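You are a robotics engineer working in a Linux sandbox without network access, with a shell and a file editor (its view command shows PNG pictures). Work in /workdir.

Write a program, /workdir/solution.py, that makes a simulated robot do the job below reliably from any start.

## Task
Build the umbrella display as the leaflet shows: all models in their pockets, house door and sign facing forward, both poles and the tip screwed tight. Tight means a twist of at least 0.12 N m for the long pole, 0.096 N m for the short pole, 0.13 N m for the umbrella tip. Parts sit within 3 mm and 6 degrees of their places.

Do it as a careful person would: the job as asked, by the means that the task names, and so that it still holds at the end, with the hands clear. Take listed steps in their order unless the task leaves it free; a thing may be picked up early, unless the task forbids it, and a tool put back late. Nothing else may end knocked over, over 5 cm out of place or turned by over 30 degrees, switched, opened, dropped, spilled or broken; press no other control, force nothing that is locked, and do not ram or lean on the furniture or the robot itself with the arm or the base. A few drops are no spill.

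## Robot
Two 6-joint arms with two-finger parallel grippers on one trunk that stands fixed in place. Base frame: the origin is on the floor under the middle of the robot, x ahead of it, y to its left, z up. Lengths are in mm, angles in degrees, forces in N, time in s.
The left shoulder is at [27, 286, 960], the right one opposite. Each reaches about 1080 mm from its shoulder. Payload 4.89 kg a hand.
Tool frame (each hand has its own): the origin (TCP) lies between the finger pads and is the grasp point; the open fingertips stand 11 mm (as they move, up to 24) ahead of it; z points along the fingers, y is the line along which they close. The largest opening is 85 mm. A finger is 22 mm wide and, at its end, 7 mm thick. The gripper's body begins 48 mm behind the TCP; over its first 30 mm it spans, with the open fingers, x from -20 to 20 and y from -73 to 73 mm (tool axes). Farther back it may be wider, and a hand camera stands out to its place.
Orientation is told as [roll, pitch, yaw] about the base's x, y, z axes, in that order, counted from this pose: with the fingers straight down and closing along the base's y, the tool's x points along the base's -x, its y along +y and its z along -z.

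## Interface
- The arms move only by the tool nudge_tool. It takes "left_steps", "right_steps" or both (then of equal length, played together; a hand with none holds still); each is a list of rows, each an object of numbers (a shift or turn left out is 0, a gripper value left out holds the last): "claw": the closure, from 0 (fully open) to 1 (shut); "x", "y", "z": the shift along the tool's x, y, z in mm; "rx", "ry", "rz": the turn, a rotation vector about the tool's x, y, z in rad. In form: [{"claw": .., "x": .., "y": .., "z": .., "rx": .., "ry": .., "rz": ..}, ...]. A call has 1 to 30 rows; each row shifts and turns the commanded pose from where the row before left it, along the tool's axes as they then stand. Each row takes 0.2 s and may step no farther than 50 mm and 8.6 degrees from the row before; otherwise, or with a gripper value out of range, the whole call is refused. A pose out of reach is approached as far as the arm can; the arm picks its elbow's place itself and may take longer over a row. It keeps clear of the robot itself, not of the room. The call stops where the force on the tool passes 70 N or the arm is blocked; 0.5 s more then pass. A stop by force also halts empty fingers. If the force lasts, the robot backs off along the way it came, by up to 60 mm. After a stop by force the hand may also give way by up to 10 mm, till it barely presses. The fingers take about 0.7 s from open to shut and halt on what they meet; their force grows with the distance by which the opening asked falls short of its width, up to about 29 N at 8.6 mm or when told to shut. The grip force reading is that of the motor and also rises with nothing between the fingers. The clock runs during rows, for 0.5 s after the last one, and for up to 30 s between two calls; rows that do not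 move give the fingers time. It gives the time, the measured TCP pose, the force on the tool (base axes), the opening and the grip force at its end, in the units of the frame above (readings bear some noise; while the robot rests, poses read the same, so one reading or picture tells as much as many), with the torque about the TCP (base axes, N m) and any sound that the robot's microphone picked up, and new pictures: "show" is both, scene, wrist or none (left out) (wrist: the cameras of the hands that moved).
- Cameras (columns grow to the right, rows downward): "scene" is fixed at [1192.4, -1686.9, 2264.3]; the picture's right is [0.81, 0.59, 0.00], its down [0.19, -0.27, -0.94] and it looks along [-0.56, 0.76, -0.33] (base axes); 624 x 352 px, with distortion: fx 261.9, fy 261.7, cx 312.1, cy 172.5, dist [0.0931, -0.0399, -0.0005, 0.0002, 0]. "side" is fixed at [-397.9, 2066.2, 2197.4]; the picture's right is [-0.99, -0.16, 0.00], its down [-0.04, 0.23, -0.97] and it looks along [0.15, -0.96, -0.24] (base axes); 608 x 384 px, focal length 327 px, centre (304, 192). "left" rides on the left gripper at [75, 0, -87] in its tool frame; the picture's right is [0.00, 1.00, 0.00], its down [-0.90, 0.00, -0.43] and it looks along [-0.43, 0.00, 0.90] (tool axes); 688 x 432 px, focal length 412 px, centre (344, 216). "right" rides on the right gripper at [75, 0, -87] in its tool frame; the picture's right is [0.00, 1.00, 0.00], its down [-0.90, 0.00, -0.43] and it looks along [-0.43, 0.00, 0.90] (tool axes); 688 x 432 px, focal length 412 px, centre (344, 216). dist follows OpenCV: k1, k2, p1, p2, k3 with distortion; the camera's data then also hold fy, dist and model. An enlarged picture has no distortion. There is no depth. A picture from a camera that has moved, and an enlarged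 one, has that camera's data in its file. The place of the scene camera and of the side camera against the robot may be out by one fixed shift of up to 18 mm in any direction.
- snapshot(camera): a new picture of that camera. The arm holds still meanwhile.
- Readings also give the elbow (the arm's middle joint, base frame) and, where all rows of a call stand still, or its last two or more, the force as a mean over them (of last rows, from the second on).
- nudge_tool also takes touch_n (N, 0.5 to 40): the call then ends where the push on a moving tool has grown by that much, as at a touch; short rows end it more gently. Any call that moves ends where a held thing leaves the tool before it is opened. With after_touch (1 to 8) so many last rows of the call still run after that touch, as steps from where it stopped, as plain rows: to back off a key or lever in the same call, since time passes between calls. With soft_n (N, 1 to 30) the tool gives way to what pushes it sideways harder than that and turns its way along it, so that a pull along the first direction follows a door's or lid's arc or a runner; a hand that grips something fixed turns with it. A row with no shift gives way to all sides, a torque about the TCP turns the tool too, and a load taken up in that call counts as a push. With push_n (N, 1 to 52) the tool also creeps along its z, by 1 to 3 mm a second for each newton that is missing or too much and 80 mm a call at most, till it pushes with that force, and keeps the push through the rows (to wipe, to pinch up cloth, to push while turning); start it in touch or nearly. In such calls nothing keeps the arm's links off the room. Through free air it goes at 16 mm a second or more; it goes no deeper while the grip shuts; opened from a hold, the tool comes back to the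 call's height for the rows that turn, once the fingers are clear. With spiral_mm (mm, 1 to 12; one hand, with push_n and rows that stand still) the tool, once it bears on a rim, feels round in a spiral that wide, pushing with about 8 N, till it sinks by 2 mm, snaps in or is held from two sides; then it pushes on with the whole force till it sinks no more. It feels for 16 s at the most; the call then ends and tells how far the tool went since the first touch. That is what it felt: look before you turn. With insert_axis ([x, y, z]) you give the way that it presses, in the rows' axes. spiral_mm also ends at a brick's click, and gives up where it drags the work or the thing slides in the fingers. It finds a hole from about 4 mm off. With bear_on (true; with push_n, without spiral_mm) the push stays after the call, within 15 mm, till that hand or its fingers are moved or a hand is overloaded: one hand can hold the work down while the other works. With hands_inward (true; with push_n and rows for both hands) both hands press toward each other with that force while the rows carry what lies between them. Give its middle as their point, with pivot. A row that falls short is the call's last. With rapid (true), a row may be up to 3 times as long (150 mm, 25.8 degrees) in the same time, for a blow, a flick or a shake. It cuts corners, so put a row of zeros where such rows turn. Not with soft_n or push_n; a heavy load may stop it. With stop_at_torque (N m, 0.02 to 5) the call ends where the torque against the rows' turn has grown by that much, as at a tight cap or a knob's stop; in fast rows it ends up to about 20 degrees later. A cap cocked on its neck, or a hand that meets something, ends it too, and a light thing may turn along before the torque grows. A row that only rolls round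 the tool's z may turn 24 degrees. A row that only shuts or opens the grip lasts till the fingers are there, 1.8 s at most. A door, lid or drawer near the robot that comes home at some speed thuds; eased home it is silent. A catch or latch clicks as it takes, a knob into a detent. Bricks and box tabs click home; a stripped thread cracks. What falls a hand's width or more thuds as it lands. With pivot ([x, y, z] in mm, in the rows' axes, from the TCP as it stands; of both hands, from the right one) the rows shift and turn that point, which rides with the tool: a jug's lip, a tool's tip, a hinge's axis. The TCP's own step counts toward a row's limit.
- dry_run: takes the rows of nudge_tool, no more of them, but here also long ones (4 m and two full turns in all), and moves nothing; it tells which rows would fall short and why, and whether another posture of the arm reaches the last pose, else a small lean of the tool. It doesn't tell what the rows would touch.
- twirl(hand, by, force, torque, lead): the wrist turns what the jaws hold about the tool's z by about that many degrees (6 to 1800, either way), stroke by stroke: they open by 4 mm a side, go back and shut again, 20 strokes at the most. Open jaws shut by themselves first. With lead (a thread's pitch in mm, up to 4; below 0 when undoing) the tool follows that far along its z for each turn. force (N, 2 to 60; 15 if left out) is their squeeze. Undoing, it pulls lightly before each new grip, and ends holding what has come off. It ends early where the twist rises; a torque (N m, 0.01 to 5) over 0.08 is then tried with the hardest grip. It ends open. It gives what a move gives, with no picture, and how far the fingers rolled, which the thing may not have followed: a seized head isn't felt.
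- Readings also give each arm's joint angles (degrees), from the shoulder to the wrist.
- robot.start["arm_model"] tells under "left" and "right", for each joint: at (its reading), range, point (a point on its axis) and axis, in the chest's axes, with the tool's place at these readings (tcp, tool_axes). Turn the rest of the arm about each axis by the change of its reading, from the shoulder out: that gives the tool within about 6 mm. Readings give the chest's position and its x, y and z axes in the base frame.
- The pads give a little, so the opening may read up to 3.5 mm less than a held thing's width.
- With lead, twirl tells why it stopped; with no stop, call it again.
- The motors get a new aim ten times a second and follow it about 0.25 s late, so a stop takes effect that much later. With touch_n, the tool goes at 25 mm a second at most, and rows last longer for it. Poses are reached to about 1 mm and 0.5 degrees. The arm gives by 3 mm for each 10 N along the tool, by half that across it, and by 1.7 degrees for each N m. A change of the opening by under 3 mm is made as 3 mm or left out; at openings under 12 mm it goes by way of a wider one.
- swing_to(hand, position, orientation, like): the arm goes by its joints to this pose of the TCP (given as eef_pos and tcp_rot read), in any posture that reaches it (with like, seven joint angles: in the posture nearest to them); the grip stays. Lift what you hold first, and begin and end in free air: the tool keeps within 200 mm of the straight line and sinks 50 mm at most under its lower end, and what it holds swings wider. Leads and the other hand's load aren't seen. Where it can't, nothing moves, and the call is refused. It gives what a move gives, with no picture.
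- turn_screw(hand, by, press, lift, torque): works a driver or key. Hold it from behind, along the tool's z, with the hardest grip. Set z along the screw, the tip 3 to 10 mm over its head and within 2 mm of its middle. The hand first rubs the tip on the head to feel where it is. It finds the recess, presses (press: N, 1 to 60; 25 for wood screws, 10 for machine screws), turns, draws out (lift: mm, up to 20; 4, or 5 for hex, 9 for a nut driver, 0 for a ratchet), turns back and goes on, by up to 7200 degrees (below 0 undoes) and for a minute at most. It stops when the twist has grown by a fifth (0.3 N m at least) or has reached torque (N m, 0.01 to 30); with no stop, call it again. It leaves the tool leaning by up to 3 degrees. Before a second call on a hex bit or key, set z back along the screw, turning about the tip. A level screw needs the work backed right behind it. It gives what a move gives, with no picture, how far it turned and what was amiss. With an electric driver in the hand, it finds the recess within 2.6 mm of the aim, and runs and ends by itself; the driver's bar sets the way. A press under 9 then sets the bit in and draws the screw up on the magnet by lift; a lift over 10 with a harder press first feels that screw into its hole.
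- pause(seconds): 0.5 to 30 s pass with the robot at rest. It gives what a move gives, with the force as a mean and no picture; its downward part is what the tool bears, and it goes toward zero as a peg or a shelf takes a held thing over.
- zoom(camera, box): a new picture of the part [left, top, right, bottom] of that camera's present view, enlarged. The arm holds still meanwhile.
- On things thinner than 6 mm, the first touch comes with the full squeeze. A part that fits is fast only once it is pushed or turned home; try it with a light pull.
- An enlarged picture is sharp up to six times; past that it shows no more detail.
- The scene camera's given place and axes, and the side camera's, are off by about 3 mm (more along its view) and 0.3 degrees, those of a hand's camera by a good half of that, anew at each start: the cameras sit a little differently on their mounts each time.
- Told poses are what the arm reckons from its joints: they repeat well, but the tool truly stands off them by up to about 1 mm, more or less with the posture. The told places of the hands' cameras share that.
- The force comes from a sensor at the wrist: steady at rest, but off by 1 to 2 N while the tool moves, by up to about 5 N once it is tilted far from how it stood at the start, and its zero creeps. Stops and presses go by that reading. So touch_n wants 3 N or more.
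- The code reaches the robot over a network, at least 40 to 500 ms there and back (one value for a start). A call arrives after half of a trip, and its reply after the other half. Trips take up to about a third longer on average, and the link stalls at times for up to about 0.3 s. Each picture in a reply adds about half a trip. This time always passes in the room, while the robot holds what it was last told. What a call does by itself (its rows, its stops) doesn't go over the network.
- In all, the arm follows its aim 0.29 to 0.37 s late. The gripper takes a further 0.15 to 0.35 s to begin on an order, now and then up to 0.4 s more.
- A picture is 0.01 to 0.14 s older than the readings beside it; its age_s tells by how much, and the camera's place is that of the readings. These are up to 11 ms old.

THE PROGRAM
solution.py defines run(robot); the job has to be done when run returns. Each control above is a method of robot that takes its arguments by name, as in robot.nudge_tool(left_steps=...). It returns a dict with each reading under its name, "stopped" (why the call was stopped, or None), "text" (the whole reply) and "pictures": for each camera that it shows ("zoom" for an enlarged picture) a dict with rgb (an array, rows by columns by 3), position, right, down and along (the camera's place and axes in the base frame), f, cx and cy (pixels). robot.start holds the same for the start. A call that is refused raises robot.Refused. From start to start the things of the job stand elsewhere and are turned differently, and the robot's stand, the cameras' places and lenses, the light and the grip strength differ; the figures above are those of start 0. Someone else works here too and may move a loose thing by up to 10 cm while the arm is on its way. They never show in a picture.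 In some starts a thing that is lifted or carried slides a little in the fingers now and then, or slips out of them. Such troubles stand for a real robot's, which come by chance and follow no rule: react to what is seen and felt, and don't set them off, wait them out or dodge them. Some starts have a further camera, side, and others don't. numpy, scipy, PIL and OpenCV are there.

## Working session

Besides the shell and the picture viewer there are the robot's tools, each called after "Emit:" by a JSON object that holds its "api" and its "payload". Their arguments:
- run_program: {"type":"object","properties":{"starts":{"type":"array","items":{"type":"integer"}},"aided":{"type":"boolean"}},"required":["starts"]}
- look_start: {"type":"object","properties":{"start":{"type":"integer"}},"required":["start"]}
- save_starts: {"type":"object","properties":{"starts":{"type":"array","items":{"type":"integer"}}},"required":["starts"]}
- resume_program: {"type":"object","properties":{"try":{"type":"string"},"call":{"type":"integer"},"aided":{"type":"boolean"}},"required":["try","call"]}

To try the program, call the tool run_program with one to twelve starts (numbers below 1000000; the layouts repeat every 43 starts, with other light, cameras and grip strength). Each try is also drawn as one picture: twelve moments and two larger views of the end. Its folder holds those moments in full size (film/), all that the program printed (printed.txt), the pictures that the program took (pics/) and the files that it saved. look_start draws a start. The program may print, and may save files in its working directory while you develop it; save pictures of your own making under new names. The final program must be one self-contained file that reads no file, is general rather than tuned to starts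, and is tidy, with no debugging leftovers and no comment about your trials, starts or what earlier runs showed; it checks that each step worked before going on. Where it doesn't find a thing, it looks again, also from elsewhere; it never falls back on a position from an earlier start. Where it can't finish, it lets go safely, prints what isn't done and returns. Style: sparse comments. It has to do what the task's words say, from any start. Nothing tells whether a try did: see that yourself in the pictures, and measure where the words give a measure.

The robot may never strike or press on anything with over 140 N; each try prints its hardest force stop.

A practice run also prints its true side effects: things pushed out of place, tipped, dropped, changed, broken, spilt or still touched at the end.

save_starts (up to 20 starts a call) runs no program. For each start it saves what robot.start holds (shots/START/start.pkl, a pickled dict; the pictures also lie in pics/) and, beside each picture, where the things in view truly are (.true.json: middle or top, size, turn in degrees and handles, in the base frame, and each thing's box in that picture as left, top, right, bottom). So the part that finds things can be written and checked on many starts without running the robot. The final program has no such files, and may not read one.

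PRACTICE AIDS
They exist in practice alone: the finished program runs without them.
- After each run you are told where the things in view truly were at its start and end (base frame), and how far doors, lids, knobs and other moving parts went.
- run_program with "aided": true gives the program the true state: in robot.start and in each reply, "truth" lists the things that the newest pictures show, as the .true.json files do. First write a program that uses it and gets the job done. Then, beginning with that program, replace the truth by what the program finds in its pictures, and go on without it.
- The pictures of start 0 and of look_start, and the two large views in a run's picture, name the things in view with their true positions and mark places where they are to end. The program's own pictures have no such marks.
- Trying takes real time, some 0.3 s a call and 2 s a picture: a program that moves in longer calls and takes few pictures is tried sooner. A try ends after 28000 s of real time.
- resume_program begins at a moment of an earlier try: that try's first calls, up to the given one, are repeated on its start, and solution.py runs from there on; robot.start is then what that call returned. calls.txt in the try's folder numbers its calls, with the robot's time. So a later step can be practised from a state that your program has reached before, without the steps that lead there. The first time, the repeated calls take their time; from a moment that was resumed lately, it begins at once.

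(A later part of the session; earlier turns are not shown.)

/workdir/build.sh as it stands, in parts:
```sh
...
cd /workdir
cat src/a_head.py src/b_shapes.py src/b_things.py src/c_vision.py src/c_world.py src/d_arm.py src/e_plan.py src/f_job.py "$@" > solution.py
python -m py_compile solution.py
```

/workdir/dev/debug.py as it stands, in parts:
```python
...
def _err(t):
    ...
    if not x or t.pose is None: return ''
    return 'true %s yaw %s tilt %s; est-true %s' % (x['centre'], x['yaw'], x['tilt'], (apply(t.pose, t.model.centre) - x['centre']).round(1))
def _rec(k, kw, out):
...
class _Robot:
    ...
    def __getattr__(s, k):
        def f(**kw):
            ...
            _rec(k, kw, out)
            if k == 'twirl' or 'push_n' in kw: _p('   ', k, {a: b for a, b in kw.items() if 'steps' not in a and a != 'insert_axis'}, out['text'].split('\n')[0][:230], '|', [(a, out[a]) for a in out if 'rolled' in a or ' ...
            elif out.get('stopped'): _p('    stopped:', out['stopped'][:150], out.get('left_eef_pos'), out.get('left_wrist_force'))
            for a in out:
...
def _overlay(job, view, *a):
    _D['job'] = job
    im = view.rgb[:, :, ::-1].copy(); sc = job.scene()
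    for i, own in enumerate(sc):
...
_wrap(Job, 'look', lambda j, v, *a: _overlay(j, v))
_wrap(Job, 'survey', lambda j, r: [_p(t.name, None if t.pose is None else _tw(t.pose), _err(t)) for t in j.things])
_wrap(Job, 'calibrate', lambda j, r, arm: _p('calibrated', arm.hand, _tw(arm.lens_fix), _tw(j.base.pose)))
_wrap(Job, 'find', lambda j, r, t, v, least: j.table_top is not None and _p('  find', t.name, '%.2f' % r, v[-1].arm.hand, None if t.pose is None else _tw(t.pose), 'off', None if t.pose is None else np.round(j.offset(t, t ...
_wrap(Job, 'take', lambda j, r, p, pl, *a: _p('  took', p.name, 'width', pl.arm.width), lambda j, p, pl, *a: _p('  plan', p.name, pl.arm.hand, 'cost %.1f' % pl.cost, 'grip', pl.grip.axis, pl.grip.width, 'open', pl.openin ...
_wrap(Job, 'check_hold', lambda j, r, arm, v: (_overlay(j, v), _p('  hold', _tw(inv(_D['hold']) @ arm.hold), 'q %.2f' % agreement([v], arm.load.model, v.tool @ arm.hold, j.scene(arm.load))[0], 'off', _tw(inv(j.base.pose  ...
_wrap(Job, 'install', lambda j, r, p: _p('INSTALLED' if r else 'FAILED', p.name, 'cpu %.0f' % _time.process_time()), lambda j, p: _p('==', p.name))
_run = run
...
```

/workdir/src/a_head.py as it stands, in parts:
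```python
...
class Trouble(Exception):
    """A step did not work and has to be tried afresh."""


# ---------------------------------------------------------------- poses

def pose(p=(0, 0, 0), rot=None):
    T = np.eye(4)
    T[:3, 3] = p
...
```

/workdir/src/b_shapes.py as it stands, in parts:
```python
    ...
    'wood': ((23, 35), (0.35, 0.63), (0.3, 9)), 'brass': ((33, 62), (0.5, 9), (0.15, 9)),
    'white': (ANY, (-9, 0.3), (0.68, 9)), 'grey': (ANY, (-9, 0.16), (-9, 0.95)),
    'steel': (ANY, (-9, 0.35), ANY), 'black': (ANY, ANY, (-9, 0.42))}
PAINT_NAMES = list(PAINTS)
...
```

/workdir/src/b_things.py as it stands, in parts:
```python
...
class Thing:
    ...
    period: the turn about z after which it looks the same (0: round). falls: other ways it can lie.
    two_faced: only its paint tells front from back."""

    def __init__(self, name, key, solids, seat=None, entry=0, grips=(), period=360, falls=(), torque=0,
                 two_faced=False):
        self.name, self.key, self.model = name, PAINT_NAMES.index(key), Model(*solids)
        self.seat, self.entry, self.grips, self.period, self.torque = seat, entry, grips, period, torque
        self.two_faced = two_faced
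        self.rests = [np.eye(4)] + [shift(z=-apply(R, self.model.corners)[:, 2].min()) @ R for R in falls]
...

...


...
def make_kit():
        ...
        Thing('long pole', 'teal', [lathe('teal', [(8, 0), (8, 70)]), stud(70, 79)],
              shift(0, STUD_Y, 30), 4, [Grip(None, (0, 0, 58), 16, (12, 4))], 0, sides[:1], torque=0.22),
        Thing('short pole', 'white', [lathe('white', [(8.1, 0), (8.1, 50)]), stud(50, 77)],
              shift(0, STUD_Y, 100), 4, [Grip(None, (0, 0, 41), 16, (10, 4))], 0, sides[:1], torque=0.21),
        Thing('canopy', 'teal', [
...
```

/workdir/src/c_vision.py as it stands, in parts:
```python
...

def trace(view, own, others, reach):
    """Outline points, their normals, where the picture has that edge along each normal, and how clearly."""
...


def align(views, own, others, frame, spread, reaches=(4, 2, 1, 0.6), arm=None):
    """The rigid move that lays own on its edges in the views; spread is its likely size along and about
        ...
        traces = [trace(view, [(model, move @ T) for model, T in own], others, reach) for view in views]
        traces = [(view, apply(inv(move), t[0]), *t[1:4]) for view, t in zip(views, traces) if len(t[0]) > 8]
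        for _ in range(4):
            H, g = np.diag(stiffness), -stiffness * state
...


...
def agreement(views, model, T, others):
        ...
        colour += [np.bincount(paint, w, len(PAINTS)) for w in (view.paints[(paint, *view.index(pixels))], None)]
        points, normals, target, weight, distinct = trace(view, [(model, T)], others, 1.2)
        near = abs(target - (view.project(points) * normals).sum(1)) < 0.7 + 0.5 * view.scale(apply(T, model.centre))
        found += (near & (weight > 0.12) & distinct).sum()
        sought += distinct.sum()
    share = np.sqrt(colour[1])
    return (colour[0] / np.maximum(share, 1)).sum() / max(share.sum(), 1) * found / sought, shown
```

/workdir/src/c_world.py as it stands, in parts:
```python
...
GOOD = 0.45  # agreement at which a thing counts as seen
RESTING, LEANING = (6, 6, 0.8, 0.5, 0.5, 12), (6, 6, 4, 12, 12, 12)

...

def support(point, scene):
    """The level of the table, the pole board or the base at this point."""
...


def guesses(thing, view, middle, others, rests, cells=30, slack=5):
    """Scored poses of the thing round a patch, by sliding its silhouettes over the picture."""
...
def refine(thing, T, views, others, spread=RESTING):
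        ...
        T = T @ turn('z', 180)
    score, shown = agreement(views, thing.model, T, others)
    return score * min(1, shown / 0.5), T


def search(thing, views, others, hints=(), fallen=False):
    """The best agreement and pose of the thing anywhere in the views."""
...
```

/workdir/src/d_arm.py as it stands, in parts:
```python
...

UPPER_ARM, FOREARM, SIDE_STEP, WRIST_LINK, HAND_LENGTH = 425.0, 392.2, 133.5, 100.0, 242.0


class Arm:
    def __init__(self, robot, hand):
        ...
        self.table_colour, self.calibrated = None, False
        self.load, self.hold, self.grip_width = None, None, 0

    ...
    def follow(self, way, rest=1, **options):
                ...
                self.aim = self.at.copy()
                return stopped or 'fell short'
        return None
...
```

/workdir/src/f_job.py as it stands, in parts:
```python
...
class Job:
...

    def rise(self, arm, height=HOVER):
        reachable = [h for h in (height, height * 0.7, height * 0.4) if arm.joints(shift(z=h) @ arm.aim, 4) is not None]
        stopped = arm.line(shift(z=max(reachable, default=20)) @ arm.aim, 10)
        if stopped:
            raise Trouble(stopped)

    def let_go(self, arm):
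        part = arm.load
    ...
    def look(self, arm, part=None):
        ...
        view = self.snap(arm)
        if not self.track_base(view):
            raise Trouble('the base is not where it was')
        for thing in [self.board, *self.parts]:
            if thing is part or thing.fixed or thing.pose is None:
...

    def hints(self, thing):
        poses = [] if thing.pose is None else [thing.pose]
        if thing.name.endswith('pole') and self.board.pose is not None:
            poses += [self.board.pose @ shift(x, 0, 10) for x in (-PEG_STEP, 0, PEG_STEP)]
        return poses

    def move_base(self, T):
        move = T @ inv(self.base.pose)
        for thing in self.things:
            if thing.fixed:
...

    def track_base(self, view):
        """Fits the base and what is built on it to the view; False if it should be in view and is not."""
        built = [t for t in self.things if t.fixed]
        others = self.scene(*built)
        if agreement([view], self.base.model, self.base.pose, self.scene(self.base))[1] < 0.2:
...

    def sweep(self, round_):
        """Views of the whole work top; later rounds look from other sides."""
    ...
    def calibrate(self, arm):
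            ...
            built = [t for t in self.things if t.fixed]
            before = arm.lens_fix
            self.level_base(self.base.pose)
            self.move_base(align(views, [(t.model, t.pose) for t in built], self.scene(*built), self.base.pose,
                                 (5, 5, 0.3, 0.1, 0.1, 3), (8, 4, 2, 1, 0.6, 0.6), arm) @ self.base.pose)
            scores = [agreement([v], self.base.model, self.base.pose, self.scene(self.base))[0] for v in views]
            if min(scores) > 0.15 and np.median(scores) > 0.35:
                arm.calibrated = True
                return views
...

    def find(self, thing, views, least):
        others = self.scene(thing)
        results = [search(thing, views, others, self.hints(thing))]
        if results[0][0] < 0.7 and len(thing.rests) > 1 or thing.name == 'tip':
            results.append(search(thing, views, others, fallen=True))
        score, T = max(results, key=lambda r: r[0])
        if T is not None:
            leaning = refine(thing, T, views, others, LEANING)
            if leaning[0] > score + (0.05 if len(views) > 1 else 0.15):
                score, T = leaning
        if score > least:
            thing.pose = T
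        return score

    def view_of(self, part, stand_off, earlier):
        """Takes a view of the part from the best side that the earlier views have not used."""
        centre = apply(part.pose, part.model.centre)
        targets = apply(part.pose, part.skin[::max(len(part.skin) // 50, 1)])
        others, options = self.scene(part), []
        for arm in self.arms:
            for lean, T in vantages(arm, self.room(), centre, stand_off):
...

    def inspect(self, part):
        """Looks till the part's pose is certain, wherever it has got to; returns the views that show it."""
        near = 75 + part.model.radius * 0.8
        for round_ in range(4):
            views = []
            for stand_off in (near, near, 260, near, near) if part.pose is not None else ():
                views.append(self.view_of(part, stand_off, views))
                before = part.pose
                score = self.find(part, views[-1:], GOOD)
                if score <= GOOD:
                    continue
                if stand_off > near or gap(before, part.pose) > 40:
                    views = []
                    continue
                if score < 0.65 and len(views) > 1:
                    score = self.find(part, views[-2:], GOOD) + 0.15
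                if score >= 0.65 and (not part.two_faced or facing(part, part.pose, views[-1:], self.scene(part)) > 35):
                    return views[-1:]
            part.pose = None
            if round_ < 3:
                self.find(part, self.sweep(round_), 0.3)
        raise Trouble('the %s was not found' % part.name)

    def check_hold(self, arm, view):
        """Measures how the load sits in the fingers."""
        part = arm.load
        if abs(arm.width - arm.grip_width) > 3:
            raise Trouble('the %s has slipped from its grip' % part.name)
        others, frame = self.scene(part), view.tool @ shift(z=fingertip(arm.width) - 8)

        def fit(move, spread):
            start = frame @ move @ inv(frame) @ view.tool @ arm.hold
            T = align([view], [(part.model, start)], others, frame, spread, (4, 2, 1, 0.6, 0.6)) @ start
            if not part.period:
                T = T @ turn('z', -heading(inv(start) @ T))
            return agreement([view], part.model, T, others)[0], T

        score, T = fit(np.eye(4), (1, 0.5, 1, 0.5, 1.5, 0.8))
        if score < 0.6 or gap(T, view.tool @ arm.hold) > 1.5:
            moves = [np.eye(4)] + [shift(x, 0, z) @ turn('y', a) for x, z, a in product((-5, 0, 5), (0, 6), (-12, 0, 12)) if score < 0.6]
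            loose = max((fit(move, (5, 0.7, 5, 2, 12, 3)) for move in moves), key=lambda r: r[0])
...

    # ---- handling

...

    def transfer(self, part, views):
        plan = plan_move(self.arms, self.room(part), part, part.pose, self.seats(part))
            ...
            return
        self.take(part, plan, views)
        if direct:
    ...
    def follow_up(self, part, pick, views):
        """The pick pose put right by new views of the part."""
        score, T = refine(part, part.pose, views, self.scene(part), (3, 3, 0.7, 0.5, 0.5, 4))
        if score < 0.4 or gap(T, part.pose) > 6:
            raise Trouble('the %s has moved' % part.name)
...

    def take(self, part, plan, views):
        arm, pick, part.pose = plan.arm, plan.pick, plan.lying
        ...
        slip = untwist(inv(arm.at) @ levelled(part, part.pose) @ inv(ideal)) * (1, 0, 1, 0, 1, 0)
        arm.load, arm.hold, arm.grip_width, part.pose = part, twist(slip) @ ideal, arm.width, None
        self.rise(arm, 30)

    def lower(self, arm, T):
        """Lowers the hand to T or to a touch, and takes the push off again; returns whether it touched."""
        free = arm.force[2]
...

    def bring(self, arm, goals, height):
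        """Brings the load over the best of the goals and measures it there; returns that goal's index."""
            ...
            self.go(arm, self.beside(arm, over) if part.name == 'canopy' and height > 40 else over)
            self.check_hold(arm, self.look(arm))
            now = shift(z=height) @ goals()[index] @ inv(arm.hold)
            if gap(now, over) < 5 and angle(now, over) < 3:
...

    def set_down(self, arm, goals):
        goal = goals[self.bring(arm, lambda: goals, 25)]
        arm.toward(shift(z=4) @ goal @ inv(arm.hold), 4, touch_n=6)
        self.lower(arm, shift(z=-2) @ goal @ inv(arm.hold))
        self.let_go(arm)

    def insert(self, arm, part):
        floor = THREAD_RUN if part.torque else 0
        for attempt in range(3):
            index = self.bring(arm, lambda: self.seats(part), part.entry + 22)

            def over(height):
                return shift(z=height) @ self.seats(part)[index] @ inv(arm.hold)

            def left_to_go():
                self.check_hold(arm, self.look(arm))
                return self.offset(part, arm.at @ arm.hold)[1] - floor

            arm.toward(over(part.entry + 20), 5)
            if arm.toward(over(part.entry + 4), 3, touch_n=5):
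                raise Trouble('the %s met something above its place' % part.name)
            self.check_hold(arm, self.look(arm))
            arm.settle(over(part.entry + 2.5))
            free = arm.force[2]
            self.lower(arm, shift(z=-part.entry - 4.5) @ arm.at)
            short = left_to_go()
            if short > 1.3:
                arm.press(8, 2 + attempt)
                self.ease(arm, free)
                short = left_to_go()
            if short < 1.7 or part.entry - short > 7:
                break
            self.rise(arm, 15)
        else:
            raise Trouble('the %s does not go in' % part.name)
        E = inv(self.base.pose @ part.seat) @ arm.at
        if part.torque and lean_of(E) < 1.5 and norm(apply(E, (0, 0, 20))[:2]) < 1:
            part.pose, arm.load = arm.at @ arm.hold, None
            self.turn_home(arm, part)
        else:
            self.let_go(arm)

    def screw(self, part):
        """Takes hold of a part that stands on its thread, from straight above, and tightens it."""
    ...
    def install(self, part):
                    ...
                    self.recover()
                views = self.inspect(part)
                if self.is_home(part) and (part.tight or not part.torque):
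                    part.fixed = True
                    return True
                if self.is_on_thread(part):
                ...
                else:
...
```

```bash
cd /workdir && python - <<'E'
def sub(path, old, new, n=1):
    s=open(path).read(); assert s.count(old)>=1, (path, old[:60]); open(path,'w').write(s.replace(old,new) if n==0 else s.replace(old,new,n))
def cut(path, a, b, new):
    s=open(path).read(); i=s.index(a); j=s.index(b,i) if b else len(s); open(path,'w').write(s[:i]+new+s[j:])
open('dev/ed.py','w').write('''def sub(path, old, new):
    s=open('/workdir/src/'+path).read(); assert s.count(old)==1, (s.count(old), path, old[:70]); open('/workdir/src/'+path,'w').write(s.replace(old,new))
def cut(path, a, b, new):
    s=open('/workdir/src/'+path).read(); assert s.count(a)==1,(s.count(a),a); i=s.index(a); j=s.index(b,i+1) if b else len(s); open('/workdir/src/'+path,'w').write(s[:i]+new+s[j:])
''')
exec(open('dev/ed.py').read())
sub('b_shapes.py',"'grey': (ANY, (-9, 0.16), (-9, 0.95))","'grey': (ANY, (-9, 0.2), (-9, 0.95))")
sub('b_shapes.py',"(-9, 0.42))}","(-9, 0.5))}")
cut('c_vision.py','def trace(','def align(','''def edges(view, pixels, normals, paints, reach):
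    """How far along each normal, within reach pixels, the picture has an edge between these paints, and how clearly."""
    if not len(pixels):
        return np.zeros((2, 0))
    k, distinct = 2 * SIDE, paints[0] != paints[1]
    steps = np.arange(-round(2 * reach) - k, round(2 * reach) + k + 1) / 2
    grid = (pixels[:, None] + steps[:, None] * normals[:, None]).astype(np.float32)
    colours = cv2.remap(view.colour, grid, None, cv2.INTER_LINEAR, borderMode=cv2.BORDER_REPLICATE)
    slope = np.pad(norm(colours[:, 4:] - colours[:, :-4]), ((0, 0), (2, 2)))
    before, here, after = slope[:, k - 1:-k - 1], slope[:, k:-k], slope[:, k + 1:1 - k]
    faint = 0.04 + 0.04 * np.minimum(colours[:, k:-k].max(2), 1)
    clear = here ** 2 / (here ** 2 + faint ** 2) * (here > before) * (here >= after)
    rows, columns = view.index(grid)
    first, second = np.s_[:, :-2 * k], np.s_[:, 2 * k:]
    for paint, near, far in ((paints[0], first, second), (paints[1], second, first)):
        like = view.paints[paint[:, None], rows, columns].astype(np.float32)
        clear *= np.where(paint[:, None] >= 0, 0.15 + 0.85 * like[near], 1)
        clear *= np.where(((paint >= 0) & distinct)[:, None], 1 - 0.6 * like[far], 1)
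    i, j = np.arange(len(pixels)), (clear * (1 - 0.5 * (steps[k:-k] / (reach + 0.5)) ** 2)).argmax(1)
    bend = np.minimum(before[i, j] - 2 * here[i, j] + after[i, j], -1e-6)
    return steps[k:-k][j] + np.clip((before[i, j] - after[i, j]) / bend / 4, -0.3, 0.3), clear[i, j]


def trace(view, own, others, reach):
    """Outline points, their normals, where the picture has that edge along each normal, how clearly,
    and whether the paint changes there."""
    points, normals, paints = outline(view, own, others)
    pixels, distinct = view.project(points), paints[0] != paints[1]
    scale = view.scale(apply(own[0][1], own[0][0].centre))
    offset, clear = edges(view, pixels, normals, paints, np.clip(reach * scale, 1.5, 40))
    return points, normals, (pixels * normals).sum(1) + offset, clear, distinct


def stayed(before, after, model, hold):
    """The share of a load's crosswise edges that two views from the same hand show at the same pixels."""
    points, normals, paints = outline(before, [(model, before.tool @ hold)], [])
    (was, clear), (now, still) = (edges(v, before.project(points), normals, 0 * paints - 1, 3) for v in (before, after))
    weight = normals[:, 1] ** 2 * (clear > 0.5)
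    return weight @ ((abs(now - was) < 0.8) & (still > 0.25)) / max(weight.sum(), 1)


''')
sub('c_vision.py',"        traces = [(view, apply(inv(move), t[0]), *t[1:4]) for view, t in zip(views, traces) if len(t[0]) > 8]\n",
"""        traces = [(view, apply(inv(move), points), normals, target, clear * np.where(distinct, 1, 0.5 * (reach <= 2)))
                  for view, (points, normals, target, clear, distinct) in zip(views, traces) if len(points) > 8]
""")
sub('c_vision.py',"""        points, normals, target, weight, distinct = trace(view, [(model, T)], others, 1.2)
""","""        points, normals, target, clear, distinct = trace(view, [(model, T)], others, 1.2)
""")
sub('c_vision.py',"""        found += (near & (weight > 0.12) & distinct).sum()
        sought += distinct.sum()
""","""        weight = np.where(distinct, 1, 0.25)
        found += weight @ (near & (clear > np.where(distinct, 0.12, 0.3)))
        sought += weight.sum()
""")
cut('c_world.py','def support(','def guesses(','''def support(points, scene):
    """The level of the table, the pole board or the base at these points."""
    level = np.full(np.shape(points)[:-1], TABLE)
    for model, T in scene:
        slab = model.solids[0].corners
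        if len(slab) == 8 and slab[:, 2].max() <= BASE_TOP and slab[:, 0].max() > 70:
            over = np.all(abs(apply(inv(T), points)[..., :2]) < slab[:, :2].max(0) - 3, axis=-1)
            level[over] = TABLE + round(slab[:, 2].max())
    return level[()]


''')
sub('c_world.py',"""    score, shown = agreement(views, thing.model, T, others)
    return score * min(1, shown / 0.5), T
""","""    score, shown = agreement(views, thing.model, T, others)
    corners = apply(T, thing.model.corners)
    sunk = (support(corners, others) - corners[:, 2]).max() > 7.5
    return score * min(1, shown / 0.5) * (not sunk), T
""")
sub('c_world.py',"(6, 6, 4, 12, 12, 12)","(6, 6, 5, 12, 12, 12)")

# ---- job
cut('f_job.py','    def rise(','    def let_go(','''    def rise(self, arm, height=HOVER):
        reachable = [h for h in (height, height * 0.7, height * 0.4) if arm.joints(shift(z=h) @ arm.aim, 4) is not None]
        stopped = arm.line(shift(z=max(reachable, default=20)) @ arm.aim, 10)
        if stopped not in (None, FELL_SHORT):
            raise Trouble(stopped)

''')
sub('d_arm.py',"return stopped or 'fell short'","return stopped or FELL_SHORT")
sub('d_arm.py',"100.0, 242.0\n","100.0, 242.0\nFELL_SHORT = 'the arm fell short'\n")
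sub('d_arm.py',"self.load, self.hold, self.grip_width = None, None, 0","self.load, self.hold, self.hold_view, self.grip_width = None, None, None, 0")
cut('f_job.py','    def hints(','    def move_base(','''    def hints(self, thing):
        poses = [] if thing.pose is None else [thing.pose]
        if thing.seat is not None and thing.pose is not None and gap(thing.pose, self.base.pose @ thing.seat) < 30:
            poses += self.seats(thing)[:1]
        if thing.pegged and self.board.pose is not None:
            poses += [self.board.pose @ shift(x, 0, 10) for x in (-PEG_STEP, 0, PEG_STEP)]
        return poses

''')
sub('b_things.py',"two_faced=False):","two_faced=False, pegged=False):")
sub('b_things.py',"self.two_faced = two_faced","self.two_faced, self.pegged = two_faced, pegged\n        self.stacked = seat is not None and seat[2, 3] >= BASE_TOP")
sub('b_things.py',"torque=0.22)","torque=0.22, pegged=True)")
sub('b_things.py',"torque=0.21)","torque=0.21, pegged=True)")
sub('b_things.py',"two_faced: only its paint tells front from back.","two_faced: only its paint tells front from back. pegged: it comes standing on the pole board.")
cut('f_job.py','    def track_base(','    def sweep(','''    def fit_base(self, views, reaches=(4, 2, 1, 0.6), arm=None):
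        """Fits the base and the stack on its stud to the views; returns how well each view bears that out."""
        stack = [t for t in self.things if t.fixed and (t is self.base or t.stacked)]
        self.level_base(self.base.pose)
        spread = (5, 5, 0.3, 0.1, 0.1, 3) if arm else (4, 4, 0.7, 0.2, 0.2, 3)
        move = align(views, [(t.model, t.pose) for t in stack], self.scene(*stack), self.base.pose, spread, reaches, arm)
        self.move_base(move @ self.base.pose)
        marks = [t for t in stack if t.model.radius > 80]
        seen = [[agreement([view], t.model, t.pose, self.scene(t)) for t in marks] for view in views]
        return [max((score for score, shown in row if shown > 0.2), default=None) for row in seen]

    def track_base(self, view):
        """Follows the base, which stands loose, as far as the view shows it."""
        before = self.base.pose
        score, = self.fit_base([view])
        if score is not None and score < 0.3:
            found, T = search(self.base, [view], self.scene(*[t for t in self.things if t.fixed]))
            if found > 0.3:
                self.level_base(T)
                score, = self.fit_base([view])
        if score is None or score < 0.3:
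            self.move_base(before)
        if score is not None and score < 0.15:
            raise BaseLost('the base is not where it was')

''')
sub('f_job.py',"""        if not self.track_base(view):
            raise Trouble('the base is not where it was')
""","""        self.track_base(view)
""")
sub('a_head.py','''tried afresh."""

''','''tried afresh."""


class BaseLost(Trouble):
    pass

''')
sub('f_job.py',"if 'base' in str(why):","if isinstance(why, BaseLost):")
cut('f_job.py',"""            built = [t for t in self.things if t.fixed]
            before = arm.lens_fix""","                arm.calibrated = True","""            before = arm.lens_fix
            scores = [s or 0 for s in self.fit_base(views, (8, 4, 2, 1, 0.6, 0.6), arm)]
            if len(scores) > 2 and min(scores) > 0.12 and np.median(scores) > 0.35:
""")
cut('f_job.py','    def find(','    def view_of(','''    def find(self, thing, views, least):
        """Searches the views for the thing; its pose is taken over if it scores more than least."""
        others = self.scene(thing)

        def best(fallen):
            score, T = search(thing, views, others, self.hints(thing), fallen)
            if T is None:
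                return score, T
            free, U = refine(thing, T, views, others, LEANING)
            return (free, U) if free > score + (-0.02 if len(views) == 2 else 0.1) else (score, T)

        results = [best(False)]
        if len(thing.rests) > 1 and (results[0][0] < 0.65 or thing.model.radius < 20):
            results.append(best(True))
        score, T = max(results, key=lambda r: r[0])
        if score > least:
            thing.pose = T
        return score

''')
cut('f_job.py','    def inspect(','    # ---- handling','''    def inspect(self, part):
        """Looks till two near views agree on the part's pose, wherever it has got to."""
        near = 75 + part.model.radius * 0.8
        for round_ in range(4):
            views, seen, misses = [], [], 0
            while part.pose is not None and len(views) < 8 and misses < 4:
                stand_off, before = 260 if misses == 2 else near, part.pose
                views.append(self.view_of(part, stand_off, views[-3:]))
                if len(seen) and self.find(part, [seen[-1], views[-1]], GOOD) > GOOD and self.sure(part, seen[-1], views[-1]):
                    return
                if self.find(part, views[-1:], 0.35) <= 0.35:
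                    misses += 1
                elif gap(before, part.pose) > 60 or stand_off > near:
                    seen, misses = [], 0
                else:
                    seen.append(views[-1])
            part.pose = None
            if round_ < 3:
                self.find(part, self.sweep(round_), 0.3)
        raise Trouble('the %s was not found' % part.name)

    def sure(self, part, *views):
        others = self.scene(part)
        if min(agreement([view], part.model, part.pose, others)[0] for view in views) < 0.33:
            return False
        return not part.two_faced or facing(part, part.pose, views, others) > 35

    def fit_hold(self, arm, view, move, spread, reaches):
        part, frame = arm.load, view.tool @ shift(z=fingertip(arm.width) - 8)
        others, start = self.scene(part), frame @ move @ inv(frame) @ view.tool @ arm.hold
        T = align([view], [(part.model, start)], others, frame, spread, reaches) @ start
        if not part.period:
            T = T @ turn('z', -heading(inv(start) @ T))
        return agreement([view], part.model, T, others)[0], inv(view.tool) @ T

    def check_hold(self, arm):
        """Takes a new view, and measures the load anew if it has slid in the fingers."""
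        part, view = arm.load, self.look(arm)
        if abs(arm.width - arm.grip_width) > 3:
            raise Trouble('the %s has slipped from its grip' % part.name)
        if stayed(arm.hold_view, view, part.model, arm.hold) > 0.6:
            return
        before = agreement([view], part.model, view.tool @ arm.hold, self.scene(part))[0]
        moves = [shift(x, 0, z) @ turn('y', a) for x, z, a in product((0, -5, 5), (0, 5), (0, -8, 8))]
        fits_ = [self.fit_hold(arm, view, move, (3, 0.5, 3, 1, 6, 6), (4, 2, 1, 0.6, 0.6)) for move in moves]
        score, hold = max(fits_, key=lambda f: f[0] - gap(f[1], arm.hold) / 100 - angle(f[1], arm.hold) / 200)
        if score > max(before + 0.08, GOOD):
            arm.hold, arm.hold_view = hold, view
        elif before < 0.12:
            raise Trouble('the %s is not seen in the hand' % part.name)

''')
sub('f_job.py',"def transfer(self, part, views):","def transfer(self, part):")
sub('f_job.py',"self.take(part, plan, views)","self.take(part, plan)")
sub('f_job.py',"def take(self, part, plan, views):","def take(self, part, plan):")
sub('f_job.py',"views = self.inspect(part)","self.inspect(part)")
sub('f_job.py',"self.transfer(part, views)","self.transfer(part)")
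sub('f_job.py',"(3, 3, 0.7, 0.5, 0.5, 4))\n        if score < 0.4 or","(3, 3, 0.4, 0.5, 0.5, 4))\n        if score < 0.3 or")
sub('f_job.py',"""arm.width, None
        self.rise(arm, 30)
""","""arm.width, None
        arm.hold_view = self.snap(arm)
        arm.hold = self.fit_hold(arm, arm.hold_view, np.eye(4), (0.4, 0.6, 0.2, 0.2, 0.3, 0.8), (1.5, 1, 0.6))[1]
        self.rise(arm, 30)
""")
cut('f_job.py','    def lower(','    def bring(','''    def lower(self, arm, depth, force=4.5):
        """Lowers the hand by that much or to a touch; returns whether it touched."""
        return arm.line(shift(z=-depth) @ arm.aim, 1.2, touch_n=force)

    def ease(self, arm, free):
        """Gives way to what pushes on the hand, but for a light bearing."""
        for _ in range(4):
            push = arm.force - free
            push[2] = max(push[2] - 2, 0)
            if norm(push) < 2:
                return
            arm.line(pose(push * (0.17, 0.17, 0.22)) @ arm.aim, 1)

    def is_caught(self, arm):
        """Whether the load is held from both sides, as by a stud in its bore."""
        middle, pushes = arm.aim, []
        for side in (1, -1, 0):
            arm.line(middle @ shift(y=2 * side), 1, rest=3)
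            pushes.append(arm.force @ middle[:3, Y])
        print('   wiggle', np.round(pushes, 1))
        return pushes[1] - pushes[0] > 3 and max(pushes[0], -pushes[1]) < 1

''')
sub('f_job.py',"""            self.check_hold(arm, self.look(arm))
            now =""","""            self.check_hold(arm)
            now =""")
cut('f_job.py','    def set_down(','    def screw(','''    def set_down(self, arm, goals):
        goal = goals[self.bring(arm, lambda: goals, 25)]
        free = arm.force
        if not arm.toward(shift(z=5) @ goal @ inv(arm.hold), 4, touch_n=5):
            self.lower(arm, 12)
        self.ease(arm, free)
        self.let_go(arm)

    def insert(self, arm, part):
        for attempt in range(3):
            index = self.bring(arm, lambda: self.seats(part), part.entry + 22)

            def over(height):
                return shift(z=height) @ self.seats(part)[index] @ inv(arm.hold)

            def is_in():
                short = arm.at[2, 3] - over(0)[2, 3]
                print('   short %.1f' % short, arm.force)
                return -6 < short < 6 and self.is_caught(arm) if part.torque else short < 2

            arm.toward(over(part.entry + 20), 5)
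            if arm.toward(over(part.entry + 7), 3, touch_n=5):
                raise Trouble('the %s met something above its place' % part.name)
            self.check_hold(arm)
            arm.settle(over(part.entry + 3))
            free = arm.force
            self.lower(arm, part.entry + 9)
            done = is_in()
            if not done:
                self.lower(arm, arm.at[2, 3] - over(-4)[2, 3], 9)
                self.ease(arm, free)
                done = is_in()
            if not done:
                arm.press(8, 2 + attempt)
                self.ease(arm, free)
                done = is_in()
            if done:
                self.ease(arm, free)
                self.let_go(arm)
                return
            self.rise(arm, part.entry + 10)
        raise Trouble('the %s does not go in' % part.name)

''')
sub('f_job.py',"""                    part.fixed = True
""","""                    part.fixed = True
                    if part.stacked:
                        seat = self.base.pose @ part.seat
                        part.pose = seat @ turn('z', heading(inv(seat) @ part.pose))
""")
sub('f_job.py',"if not job.install(part) and part.seat[2, 3] >= BASE_TOP:","if not job.install(part) and part.stacked:")

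s=open('dev/debug.py').read()
i=s.index("_wrap(Job, 'check_hold'"); j=s.index("_wrap(Job, 'install'")
s=s[:i]+'''def _hold(j, r, arm):
    v = _D['view']; _overlay(j, v); x = _D['truth'].get(_NAME.get(arm.load.name, arm.load.name))
    err = apply(inv(v.tool), [apply(v.tool @ arm.hold, arm.load.model.centre), x['centre']]) if x else np.zeros((2, 3))
    _p('  hold', 'stayed %.2f' % stayed(_D['ref'], v, arm.load.model, _D['hold']), 'same' if arm.hold is _D['hold'] else _tw(arm.hold @ inv(_D['hold']))[3:].round(1).tolist() + [round(gap(arm.hold, _D['hold']), 1)], 'q %.2f' % agreement([v], arm.load.model, v.tool @ arm.hold, j.scene(arm.load))[0], 'est-true', (err[0] - err[1]).round(1), 'tilt %.0f/%s' % (lean_of(v.tool @ arm.hold), x and x['tilt']), 'off', _tw(inv(j.base.pose @ arm.load.seat) @ arm.at @ arm.hold)[:3].round(1))
    _D['holds'].append((_D['refcall'] if _D['ref'] is _D.get('ref0') else _D['refcall'], _D['calls'], arm.load.name, _D['hold'], arm.hold, [(t.name, t.pose) for t in j.things if t.pose is not None]))
    if arm.hold is not _D['hold']: _D['refcall'] = _D['calls']
    if not _D.get('replay'): _pickle.dump(_D['holds'], open('holds.pkl', 'wb'))
_D['holds'] = []
_wrap(Job, 'check_hold', _hold, lambda j, arm: _D.update(hold=arm.hold, ref=arm.hold_view))
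_wrap(Job, 'fit_hold', lambda j, r, arm, view, *a: view is arm.hold_view and _D.update(refcall=_D['calls']))
'''+s[j:]
s=s.replace("    _D['job'] = job\n","    _D['job'] = job; _D['view'] = view\n")
s=s.replace("""_p('  find', t.name, '%.2f' % r, v[-1].arm.hand, None if t.pose is None else _tw(t.pose), 'off', None if t.pose is None else np.round(j.offset(t, t.pose), 1), _err(t))""","""_p('  find%d' % len(v), '%.2f' % r, v[-1].arm.hand[0], None if t.pose is None else t.pose[:3, 3].round(1), 'off', None if t.pose is None else np.round(j.offset(t, t.pose), 1), _err(t))""")
s=s.replace("""    return 'true %s yaw %s tilt %s; est-true %s' % (x['centre'], x['yaw'], x['tilt'], (apply(t.pose, t.model.centre) - x['centre']).round(1))""","""    return 'err %s yaw %.0f tilt %.0f/%s' % ((apply(t.pose, t.model.centre) - x['centre']).round(1), (heading(t.pose) - x['yaw'] + t.period / 2) % t.period - t.period / 2 if t.period else 0, lean_of(t.pose), x['tilt'])""")
s=s.replace("""_wrap(Job, 'survey', lambda j, r: [_p(t.name, None if t.pose is None else _tw(t.pose), _err(t)) for t in j.things])""","""_wrap(Job, 'survey', lambda j, r: _p('survey', [(t.name, _err(t) if t.pose is not None else None) for t in j.things if t.pose is None or norm(apply(t.pose, t.model.centre) - _D['truth'].get(_NAME.get(t.name, t.name), dict(centre=apply(t.pose, t.model.centre)))['centre']) > 8]))""")
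s=s.replace("out['text'].split('\\n')[0][:230], '|', ","'TIGHT' if 'torque asked' in out['text'] else '', ")
open('dev/debug.py','w').write(s)
E
./build.sh dev/debug.py
```

```text
(no output)
```

Emit:
{"api": "run_program", "payload": {"starts": [0,1,2,3], "aided": true}}

```text
start 0: the program ran to its end; ended at 1190 s after 517 calls; force stops 0; side effects: none; picture: runs/020_start0/film.png
truly, at the start (base frame, mm): display house middle [889.0, -81.0, 763.0], turned -31.0 degrees; display boat middle [614.0, -132.0, 755.0], turned -130.0 degrees; display car middle [618.0, 133.0, 755.0], turned 160.0 degrees; display sign middle [587.0, 315.0, 760.0], turned -137.0 degrees; foot ring middle [638.0, -65.0, 745.0], turned -6.0 degrees; umbrella canopy middle [798.0, 382.0, 768.0], turned -161.0 degrees; long pole middle [763.0, -153.0, 789.0], turned -106.0 degrees; short pole middle [777.0, -103.0, 788.0], turned -106.0 degrees; umbrella tip middle [787.0, -215.0, 755.0], turned 27.0 degrees; display base middle [770.0, 105.0, 759.0], turned -90.0 degrees; pole board middle [777.0, -103.0, 753.0], turned -106.0 degrees
truly, at the end (base frame, mm): display house middle [802.0, 160.0, 777.0], turned -90.0 degrees; display boat middle [804.0, 55.0, 769.0], turned -90.0 degrees; display car middle [744.0, 106.0, 769.0], turned -90.0 degrees; display sign middle [701.0, 106.0, 774.0], turned -90.0 degrees; umbrella canopy middle [790.0, 106.0, 879.0], turned 89.0 degrees; umbrella tip middle [790.0, 106.0, 923.0], turned 50.0 degrees; driving monitor middle [695.0, 580.0, 768.0], turned -90.0 degrees
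 (left hand): the force on the tool changed by as much as was asked; the commanded pose now lies on the row's line, as far along as t [790.4, 106.5, 939.0] [-0.4, 0.1, 0.4]
   short 18.1 [-0.4  0.1  0.4]
[452  973s]     stopped: stopped in row 6 (left hand): the force on the tool changed by as much as was asked; the commanded pose now lies on the row's line, as far along as th [790.4, 106.4, 939.0] [-0.3, 0.0, 1.2]
   short 18.1 [-0.3  0.   1.2]
[453  977s]     nudge_tool {'push_n': 8, 'spiral_mm': 2}  [('the left tool went since the first touch', [-0.9, -1.2, -18.0])] [789.7, 105.3, 921.1]
   short 0.2 [-0.3 -0.2  0.8]
[458  983s]   find1 0.96 l [790.  105.6 851. ] off [1.2 0.1 0.3 1.7] err [-0.  -0.2  0. ] yaw 0 tilt 0/0
[460  989s]   find2 0.92 l [790.1 105.9 851.6] off [0.8 0.8 0.2 2.1] err [ 0.2 -0.   0.6] yaw 0 tilt 0/0
[460  989s] INSTALLED canopy cpu 103
[460  989s] == tip
[462  993s]   find1 0.78 l [ 787.1 -215.4  740. ] off [ 321.8 -167.7    0.2    0. ] err [ 0.1 -0.4 -0. ] yaw 0 tilt 0/0
[464  998s]   find2 0.81 l [ 786.9 -215.5  740.3] off [ 321.9 -167.4    1.2    0. ] err [-0.4 -0.4  0.3] yaw 0 tilt 1/0
[464  998s]   plan tip left cost 1.4 grip None 17.6 open 32.6 lean 15/15 goal [790.54 106.49 912.61]
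[477 1015s]   took tip width 18.0
[479 1019s]   hold stayed 0.32 same q 0.67 est-true [-0.8 -0.9 -0.1] tilt 0/0 off [-0.8  1.3 30. ]
[482 1024s]   hold stayed 0.34 same q 0.64 est-true [-0.7 -1.2  0.2] tilt 1/1 off [-0.7  0.2 16.5]
[487 1031s]     stopped: stopped in row 8 (left hand): the force on the tool changed by as much as was asked; the commanded pose now lies on the row's line, as far along as th [790.3, 105.6, 940.6] [0.9, 0.4, 0.6]
   short -0.2 [0.9 0.4 0.6]
   wiggle [-2.7  4.8  0.8]
[495 1043s]   find1 0.69 l [790.1 106.1 913.2] off [0.4 4.9 0.1 0. ] err [0.  0.  0.2] yaw 0 tilt 0/0
[497 1048s]   find2 0.68 l [790.1 106.1 913.3] off [0.9 5.3 0.1 0. ] err [0.1 0.1 0.3] yaw 0 tilt 0/0
[508 1128s]     twirl {'hand': 'left', 'by': 1020, 'force': 15, 'torque': 0.2, 'lead': 1.25}  [('fingers rolled', 1020.0)] [790.3, 105.5, 936.9]
[509 1171s]     twirl {'hand': 'left', 'by': 1020, 'force': 15, 'torque': 0.2, 'lead': 1.25} TIGHT [('fingers rolled', 424.0)] [790.5, 105.8, 935.3]
[514 1178s]   find1 0.63 l [790.4 106.  908.2] off [0.4 0.3 0.  0. ] err [ 0.4 -0.   0.2] yaw 0 tilt 0/0
[516 1183s]   find2 0.64 l [790.5 106.1 908. ] off [0.3 0.1 0.7 0. ] err [ 0.5 -0.1 -0. ] yaw 0 tilt 1/0
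[516 1183s] INSTALLED tip cpu 117
The display is built.

start 1: the program ran to its end; ended at 1474 s after 567 calls; force stops 0; side effects: none; picture: runs/020_start1/film.png
truly, at the start (base frame, mm): display house middle [609.0, 105.0, 763.0], turned 81.0 degrees; display boat middle [590.0, -33.0, 755.0], turned -162.0 degrees; display car middle [686.0, -97.0, 755.0], turned 104.0 degrees; display sign middle [581.0, 419.0, 760.0], turned 118.0 degrees; foot ring middle [607.0, 196.0, 745.0], turned -34.0 degrees; umbrella canopy middle [776.0, 376.0, 768.0], turned -97.0 degrees; long pole middle [865.0, -107.0, 789.0], turned -92.0 degrees; short pole middle [867.0, -55.0, 788.0], turned -92.0 degrees; umbrella tip middle [710.0, 27.0, 749.0], turned 19.0 degrees; display base middle [770.0, 155.0, 759.0], turned -90.0 degrees
truly, at the end (base frame, mm): display house middle [801.0, 209.0, 777.0], turned -90.0 degrees; display boat middle [803.0, 103.0, 769.0], turned -90.0 degrees; display car middle [744.0, 155.0, 769.0], turned -90.0 degrees; display sign middle [701.0, 156.0, 774.0], turned -90.0 degrees; foot ring middle [790.0, 156.0, 765.0], turned -62.0 degrees; umbrella canopy middle [790.0, 155.0, 879.0], turned -90.0 degrees; umbrella tip middle [790.0, 155.0, 923.0], turned -41.0 degrees; driving monitor middle [695.0, 630.0, 768.0], turned -90.0 degrees
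 much as was asked; the commanded pose now lies on the row's line, as far along as th [763.9, 160.1, 936.3] [0.5, -2.3, 2.5]
   short 4.2 [ 0.5 -2.3  2.5]
   wiggle [-2.6 -2.1 -2. ]
[503 1223s]     stopped: stopped in row 6 (left hand): the force on the tool changed by as much as was asked; the commanded pose now lies on the row's line, as far along as th [764.4, 159.9, 935.7] [0.1, -2.5, 2.5]
   short 3.6 [ 0.1 -2.5  2.5]
   wiggle [-2.2 -2.1 -2. ]
[507 1245s]     nudge_tool {'push_n': 8, 'spiral_mm': 2}  [('the left tool went since the first touch', [0.3, 0.6, -8.2])] [764.2, 160.7, 927.1]
   short -5.0 [ 1.2 -4.1  1.6]
   wiggle [-7.4 -1.8 -5.1]
[513 1255s]   hold stayed 0.16 [0.7, -10.5, -0.3, 3.2] q 0.56 est-true [-1.3  0.5  2.1] tilt 11/24 off [-1.4  0.8 34.7]
[515 1259s]   hold stayed 0.66 same q 0.52 est-true [-1.5  0.6  2.6] tilt 0/14 off [-0.6 -2.2 31.1]
[518 1263s]   hold stayed 0.72 same q 0.49 est-true [-1.2 -0.2  2.4] tilt 0/14 off [ 0.1 -0.5 15.8]
[523 1271s]     stopped: stopped in row 7 (left hand): the force on the tool changed by as much as was asked; the commanded pose now lies on the row's line, as far along as th [767.8, 154.4, 936.4] [-0.4, -2.3, 2.1]
   short 3.4 [-0.4 -2.3  2.1]
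   wiggle [-2.4 -1.8 -2.2]
[527 1279s]     stopped: stopped in row 6 (left hand): the force on the tool changed by as much as was asked; the commanded pose now lies on the row's line, as far along as th [768.0, 154.5, 936.1] [-0.4, -2.2, 2.2]
   short 3.1 [-0.4 -2.2  2.2]
   wiggle [-2.7 -2.3 -2.4]
[531 1294s]     nudge_tool {'push_n': 8, 'spiral_mm': 3}  [('the left tool went since the first touch', [2.8, 0.9, -4.6])] [770.3, 155.2, 931.4]
   short -2.4 [-2.2 -1.8  0.8]
   wiggle [-4.3  1.9 -1.7]
[545 1318s]   find1 0.69 l [790.2 154.5 911.6] off [0.5 3.6 0.4 0. ] err [ 0.2 -0.5 -1.5] yaw 0 tilt 0/0
[547 1325s]   find2 0.66 l [790.  155.1 912.9] off [0.5 4.7 0.6 0. ] err [-0.1  0.2 -0.1] yaw 0 tilt 1/0
[558 1407s]     twirl {'hand': 'left', 'by': 1020, 'force': 15, 'torque': 0.2, 'lead': 1.25}  [('fingers rolled', 1020.0)] [789.7, 155.4, 937.8]
[559 1454s]     twirl {'hand': 'left', 'by': 1020, 'force': 15, 'torque': 0.2, 'lead': 1.25} TIGHT [('fingers rolled', 504.0)] [789.2, 156.1, 936.3]
[564 1462s]   find1 0.66 l [789.8 155.4 908.5] off [0.5 0.3 0.2 0. ] err [-0.2  0.4  0.5] yaw 0 tilt 0/0
[566 1467s]   find2 0.66 l [789.9 155.6 908.2] off [ 0.2 -0.   0.8  0. ] err [-0.1  0.4  0.2] yaw 0 tilt 1/0
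[566 1467s] INSTALLED tip cpu 122
The display is built.

start 2: the program ran to its end; ended at 1838 s after 770 calls; force stops 0; side effects: none; picture: runs/020_start2/film.png
truly, at the start (base frame, mm): display house middle [439.0, -112.0, 763.0], turned -123.0 degrees; display boat middle [455.0, -220.0, 755.0], turned -19.0 degrees; display car middle [609.0, 102.0, 755.0], turned -124.0 degrees; display sign middle [667.0, 169.0, 760.0], turned 114.0 degrees; foot ring middle [780.0, 277.0, 745.0], turned 155.0 degrees; umbrella canopy middle [890.0, 93.0, 768.0], turned -123.0 degrees; long pole middle [595.0, -306.0, 789.0], turned -119.0 degrees; short pole middle [621.0, -260.0, 788.0], turned -119.0 degrees; umbrella tip middle [545.0, -211.0, 749.0], turned 147.0 degrees; pole board middle [621.0, -260.0, 753.0], turned -119.0 degrees; leaflet middle [845.0, -300.0, 873.0], turned -139.0 degrees; display base middle [689.0, -46.0, 759.0], turned -135.0 degrees
truly, at the end (base frame, mm): display house middle [751.0, -30.0, 777.0], turned -135.0 degrees; display boat middle [677.0, -107.0, 769.0], turned -134.0 degrees; display car middle [671.0, -27.0, 769.0], turned -135.0 degrees; display sign middle [641.0, 4.0, 774.0], turned -135.0 degrees; umbrella canopy middle [704.0, -59.0, 880.0], turned -132.0 degrees
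78.5, -48.1, 935.8] [-2.7, -1.0, 2.5]
   short 4.3 [-2.7 -1.   2.5]
   wiggle [-2.1 -1.4 -1.6]
[390 1057s]     stopped: stopped in row 6 (left hand): the force on the tool changed by as much as was asked; the commanded pose now lies on the row's line, as far along as th [677.8, -47.8, 935.6] [-3.2, -0.6, 3.0]
   short 4.1 [-3.2 -0.6  3. ]
   wiggle [-2.4 -1.9 -1.9]
[394 1069s]     nudge_tool {'push_n': 8, 'spiral_mm': 2}  [('the left tool went since the first touch', [-7.0, 2.4, -16.2])] [671.4, -45.7, 919.0]
   short -12.5 [-2.8 -0.4  2.2]
tip: the tip has slipped from its grip
[401 1083s]   find1 0.00 l [701.  -58.4 740. ] off [   3.3 -168.4    0.2    0. ] err [  -3.     1.6 -173. ] yaw 0 tilt 0/0
[403 1089s]   find1 0.00 l [701.  -58.4 740. ] off [   2.7 -168.6    0.1    0. ] err [  -3.     1.6 -173. ] yaw 0 tilt 0/0
[406 1100s]   find1 0.00 l [701.  -58.4 740. ] off [   2.8 -168.1    0.1    0. ] err [  -3.     1.6 -173. ] yaw 0 tilt 0/0
[408 1105s]   find1 0.00 l [701.  -58.4 740. ] off [   2.9 -168.9    0.1    0. ] err [  -3.     1.6 -173. ] yaw 0 tilt 0/0
[424 1133s]   find8 0.08 r None off None 
[436 1158s]   find6 0.00 r None off None 
[448 1187s]   find6 0.00 r None off None 
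tip: the tip was not found
[464 1214s]   find8 0.01 r None off None 
[476 1238s]   find6 0.00 r None off None 
[488 1267s]   find6 0.00 r None off None 
tip: the tip was not found
[504 1294s]   find8 0.01 r None off None 
[516 1318s]   find6 0.03 r None off None 
[528 1347s]   find6 0.00 r None off None 
tip: the tip was not found
[544 1374s]   find8 0.05 r None off None 
[556 1399s]   find6 0.00 r None off None 
[568 1428s]   find6 0.00 r None off None 
tip: the tip was not found
[584 1455s]   find8 0.01 r None off None 
[596 1479s]   find6 0.00 r None off None 
[608 1507s]   find6 0.00 r None off None 
tip: the tip was not found
[624 1534s]   find8 0.08 r None off None 
[636 1559s]   find6 0.00 r None off None 
[648 1588s]   find6 0.00 r None off None 
tip: the tip was not found
[664 1615s]   find8 0.01 r None off None 
[676 1639s]   find6 0.00 r None off None 
[688 1668s]   find6 0.00 r None off None 
tip: the tip was not found
[704 1695s]   find8 0.02 r None off None 
[716 1719s]   find6 0.00 r None off None 
[728 1747s]   find6 0.00 r None off None 
tip: the tip was not found
[744 1775s]   find8 0.01 r None off None 
[756 1799s]   find6 0.00 r None off None 
[768 1828s]   find6 0.00 r None off None 
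tip: the tip was not found
[768 1828s] FAILED tip cpu 134
Not done: tip

start 3: the program ran to its end; ended at 1228 s after 449 calls; force stops 0; side effects: none; picture: runs/020_start3/film.png
truly, at the start (base frame, mm): display house middle [798.0, -251.0, 763.0], turned -93.0 degrees; display boat middle [508.0, -139.0, 755.0], turned -145.0 degrees; display car middle [467.0, -22.0, 755.0], turned -18.0 degrees; display sign middle [466.0, 159.0, 760.0], turned -93.0 degrees; foot ring middle [615.0, 204.0, 745.0], turned 172.0 degrees; umbrella canopy middle [620.0, 336.0, 768.0], turned 179.0 degrees; long pole middle [627.0, -199.0, 789.0], turned -102.0 degrees; short pole middle [638.0, -148.0, 788.0], turned -102.0 degrees; umbrella tip middle [441.0, -141.0, 749.0], turned 14.0 degrees; pole board middle [638.0, -148.0, 753.0], turned -102.0 degrees; display base middle [620.0, 55.0, 759.0], turned -90.0 degrees; leaflet middle [878.0, 71.0, 873.0], turned -86.0 degrees; memory stick middle [575.0, 475.0, 773.0], turned -90.0 degrees
truly, at the end (base frame, mm): display house middle [652.0, 110.0, 777.0], turned -90.0 degrees; display boat middle [654.0, 4.0, 769.0], turned -90.0 degrees; display car middle [594.0, 56.0, 769.0], turned -90.0 degrees; display sign middle [551.0, 56.0, 774.0], turned -90.0 degrees; umbrella canopy middle [639.0, 57.0, 879.0], turned 88.0 degrees; umbrella tip middle [640.0, 56.0, 923.0], turned 144.0 degrees; driving monitor middle [545.0, 530.0, 768.0], turned -90.0 degrees; driving monitor middle [610.0, 530.0, 768.0], turned -90.0 degrees; plug-in holder middle [610.0, 508.0, 750.0], turned -90.0 degrees; driving monitor middle [675.0, 530.0, 768.0], turned -90.0 degrees
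hand): the force on the tool changed by as much as was asked; the commanded pose now lies on the row's line, as far along as t [640.7, 56.3, 938.7] [1.2, -0.1, 1.5]
   short 18.3 [ 1.2 -0.1  1.5]
[381  968s]     stopped: stopped in row 6 (left hand): the force on the tool changed by as much as was asked; the commanded pose now lies on the row's line, as far along as th [640.8, 56.3, 938.7] [1.2, -0.1, 1.7]
   short 18.3 [ 1.2 -0.1  1.7]
[382  973s]     nudge_tool {'push_n': 8, 'spiral_mm': 3}  [('the left tool went since the first touch', [-1.5, 0.2, -17.9])] [639.5, 56.1, 920.8]
   short 0.4 [1.1 0.1 2. ]
[387  981s]   find1 0.96 l [640.   56.  851.6] off [0.8 0.3 0.4 1.8] err [1.  0.2 0.6] yaw -0 tilt 0/0
[389  987s]   find2 0.97 l [640.   56.2 851.9] off [0.6 0.7 0.4 1.8] err [1.  0.4 1. ] yaw -0 tilt 0/0
[389  987s] INSTALLED canopy cpu 81
[389  987s] == tip
[391  992s]   find1 0.85 l [ 425.3 -144.3  748.1] off [ 294.3 -160.1   89.9    0. ] err [-1.  -0.6 -0.9] yaw 0 tilt 90/90
[394 1002s]   find2 0.84 l [ 426.3 -144.2  749.6] off [ 293.5 -158.6   90.3    0. ] err [ 0.  -0.5  0.5] yaw 0 tilt 90/90
[394 1002s]   plan tip left cost 7.8 grip None 17.6 open 32.6 lean 30/60 goal [640.43  56.66 913.01]
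[407 1025s]   took tip width 18.0
[409 1031s]   hold stayed 0.50 [0.6, -1.0, -1.0, 1.0] q 0.51 est-true [-0.3  0.4 -0.4] tilt 2/1 off [ 1.1  2.6 30.5]
[412 1036s]   hold stayed 0.86 same q 0.47 est-true [-0.4  0.5 -0.4] tilt 0/1 off [-0.7 -1.3 16.8]
[417 1044s]     stopped: stopped in row 8 (left hand): the force on the tool changed by as much as was asked; the commanded pose now lies on the row's line, as far along as th [620.5, 63.9, 931.6] [2.9, -1.9, 0.3]
   short -0.2 [ 2.9 -1.9  0.3]
   wiggle [-5.5  3.1 -1.2]
[427 1063s]   find1 0.68 l [639.9  56.4 913.7] off [0.5 5.5 0.1 0. ] err [-0.1  0.3  0.7] yaw 0 tilt 0/0
[429 1068s]   find2 0.64 l [640.5  56.5 913.5] off [0.7 5.3 0.9 0. ] err [0.3 0.4 0.5] yaw 0 tilt 1/0
[440 1152s]     twirl {'hand': 'left', 'by': 1020, 'force': 15, 'torque': 0.2, 'lead': 1.25}  [('fingers rolled', 1020.0)] [640.6, 56.7, 936.3]
[441 1208s]     twirl {'hand': 'left', 'by': 1020, 'force': 15, 'torque': 0.2, 'lead': 1.25} TIGHT [('fingers rolled', 438.0)] [640.4, 56.4, 935.1]
[446 1216s]   find1 0.64 l [640.2  56.5 908.9] off [0.4 0.6 0.2 0. ] err [0.1 0.4 0.9] yaw 0 tilt 0/0
[448 1221s]   find2 0.61 l [640.2  56.5 908.9] off [0.2 1.  0.8 0. ] err [0.1 0.3 0.9] yaw 0 tilt 1/0
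[448 1221s] INSTALLED tip cpu 94
The display is built.
```

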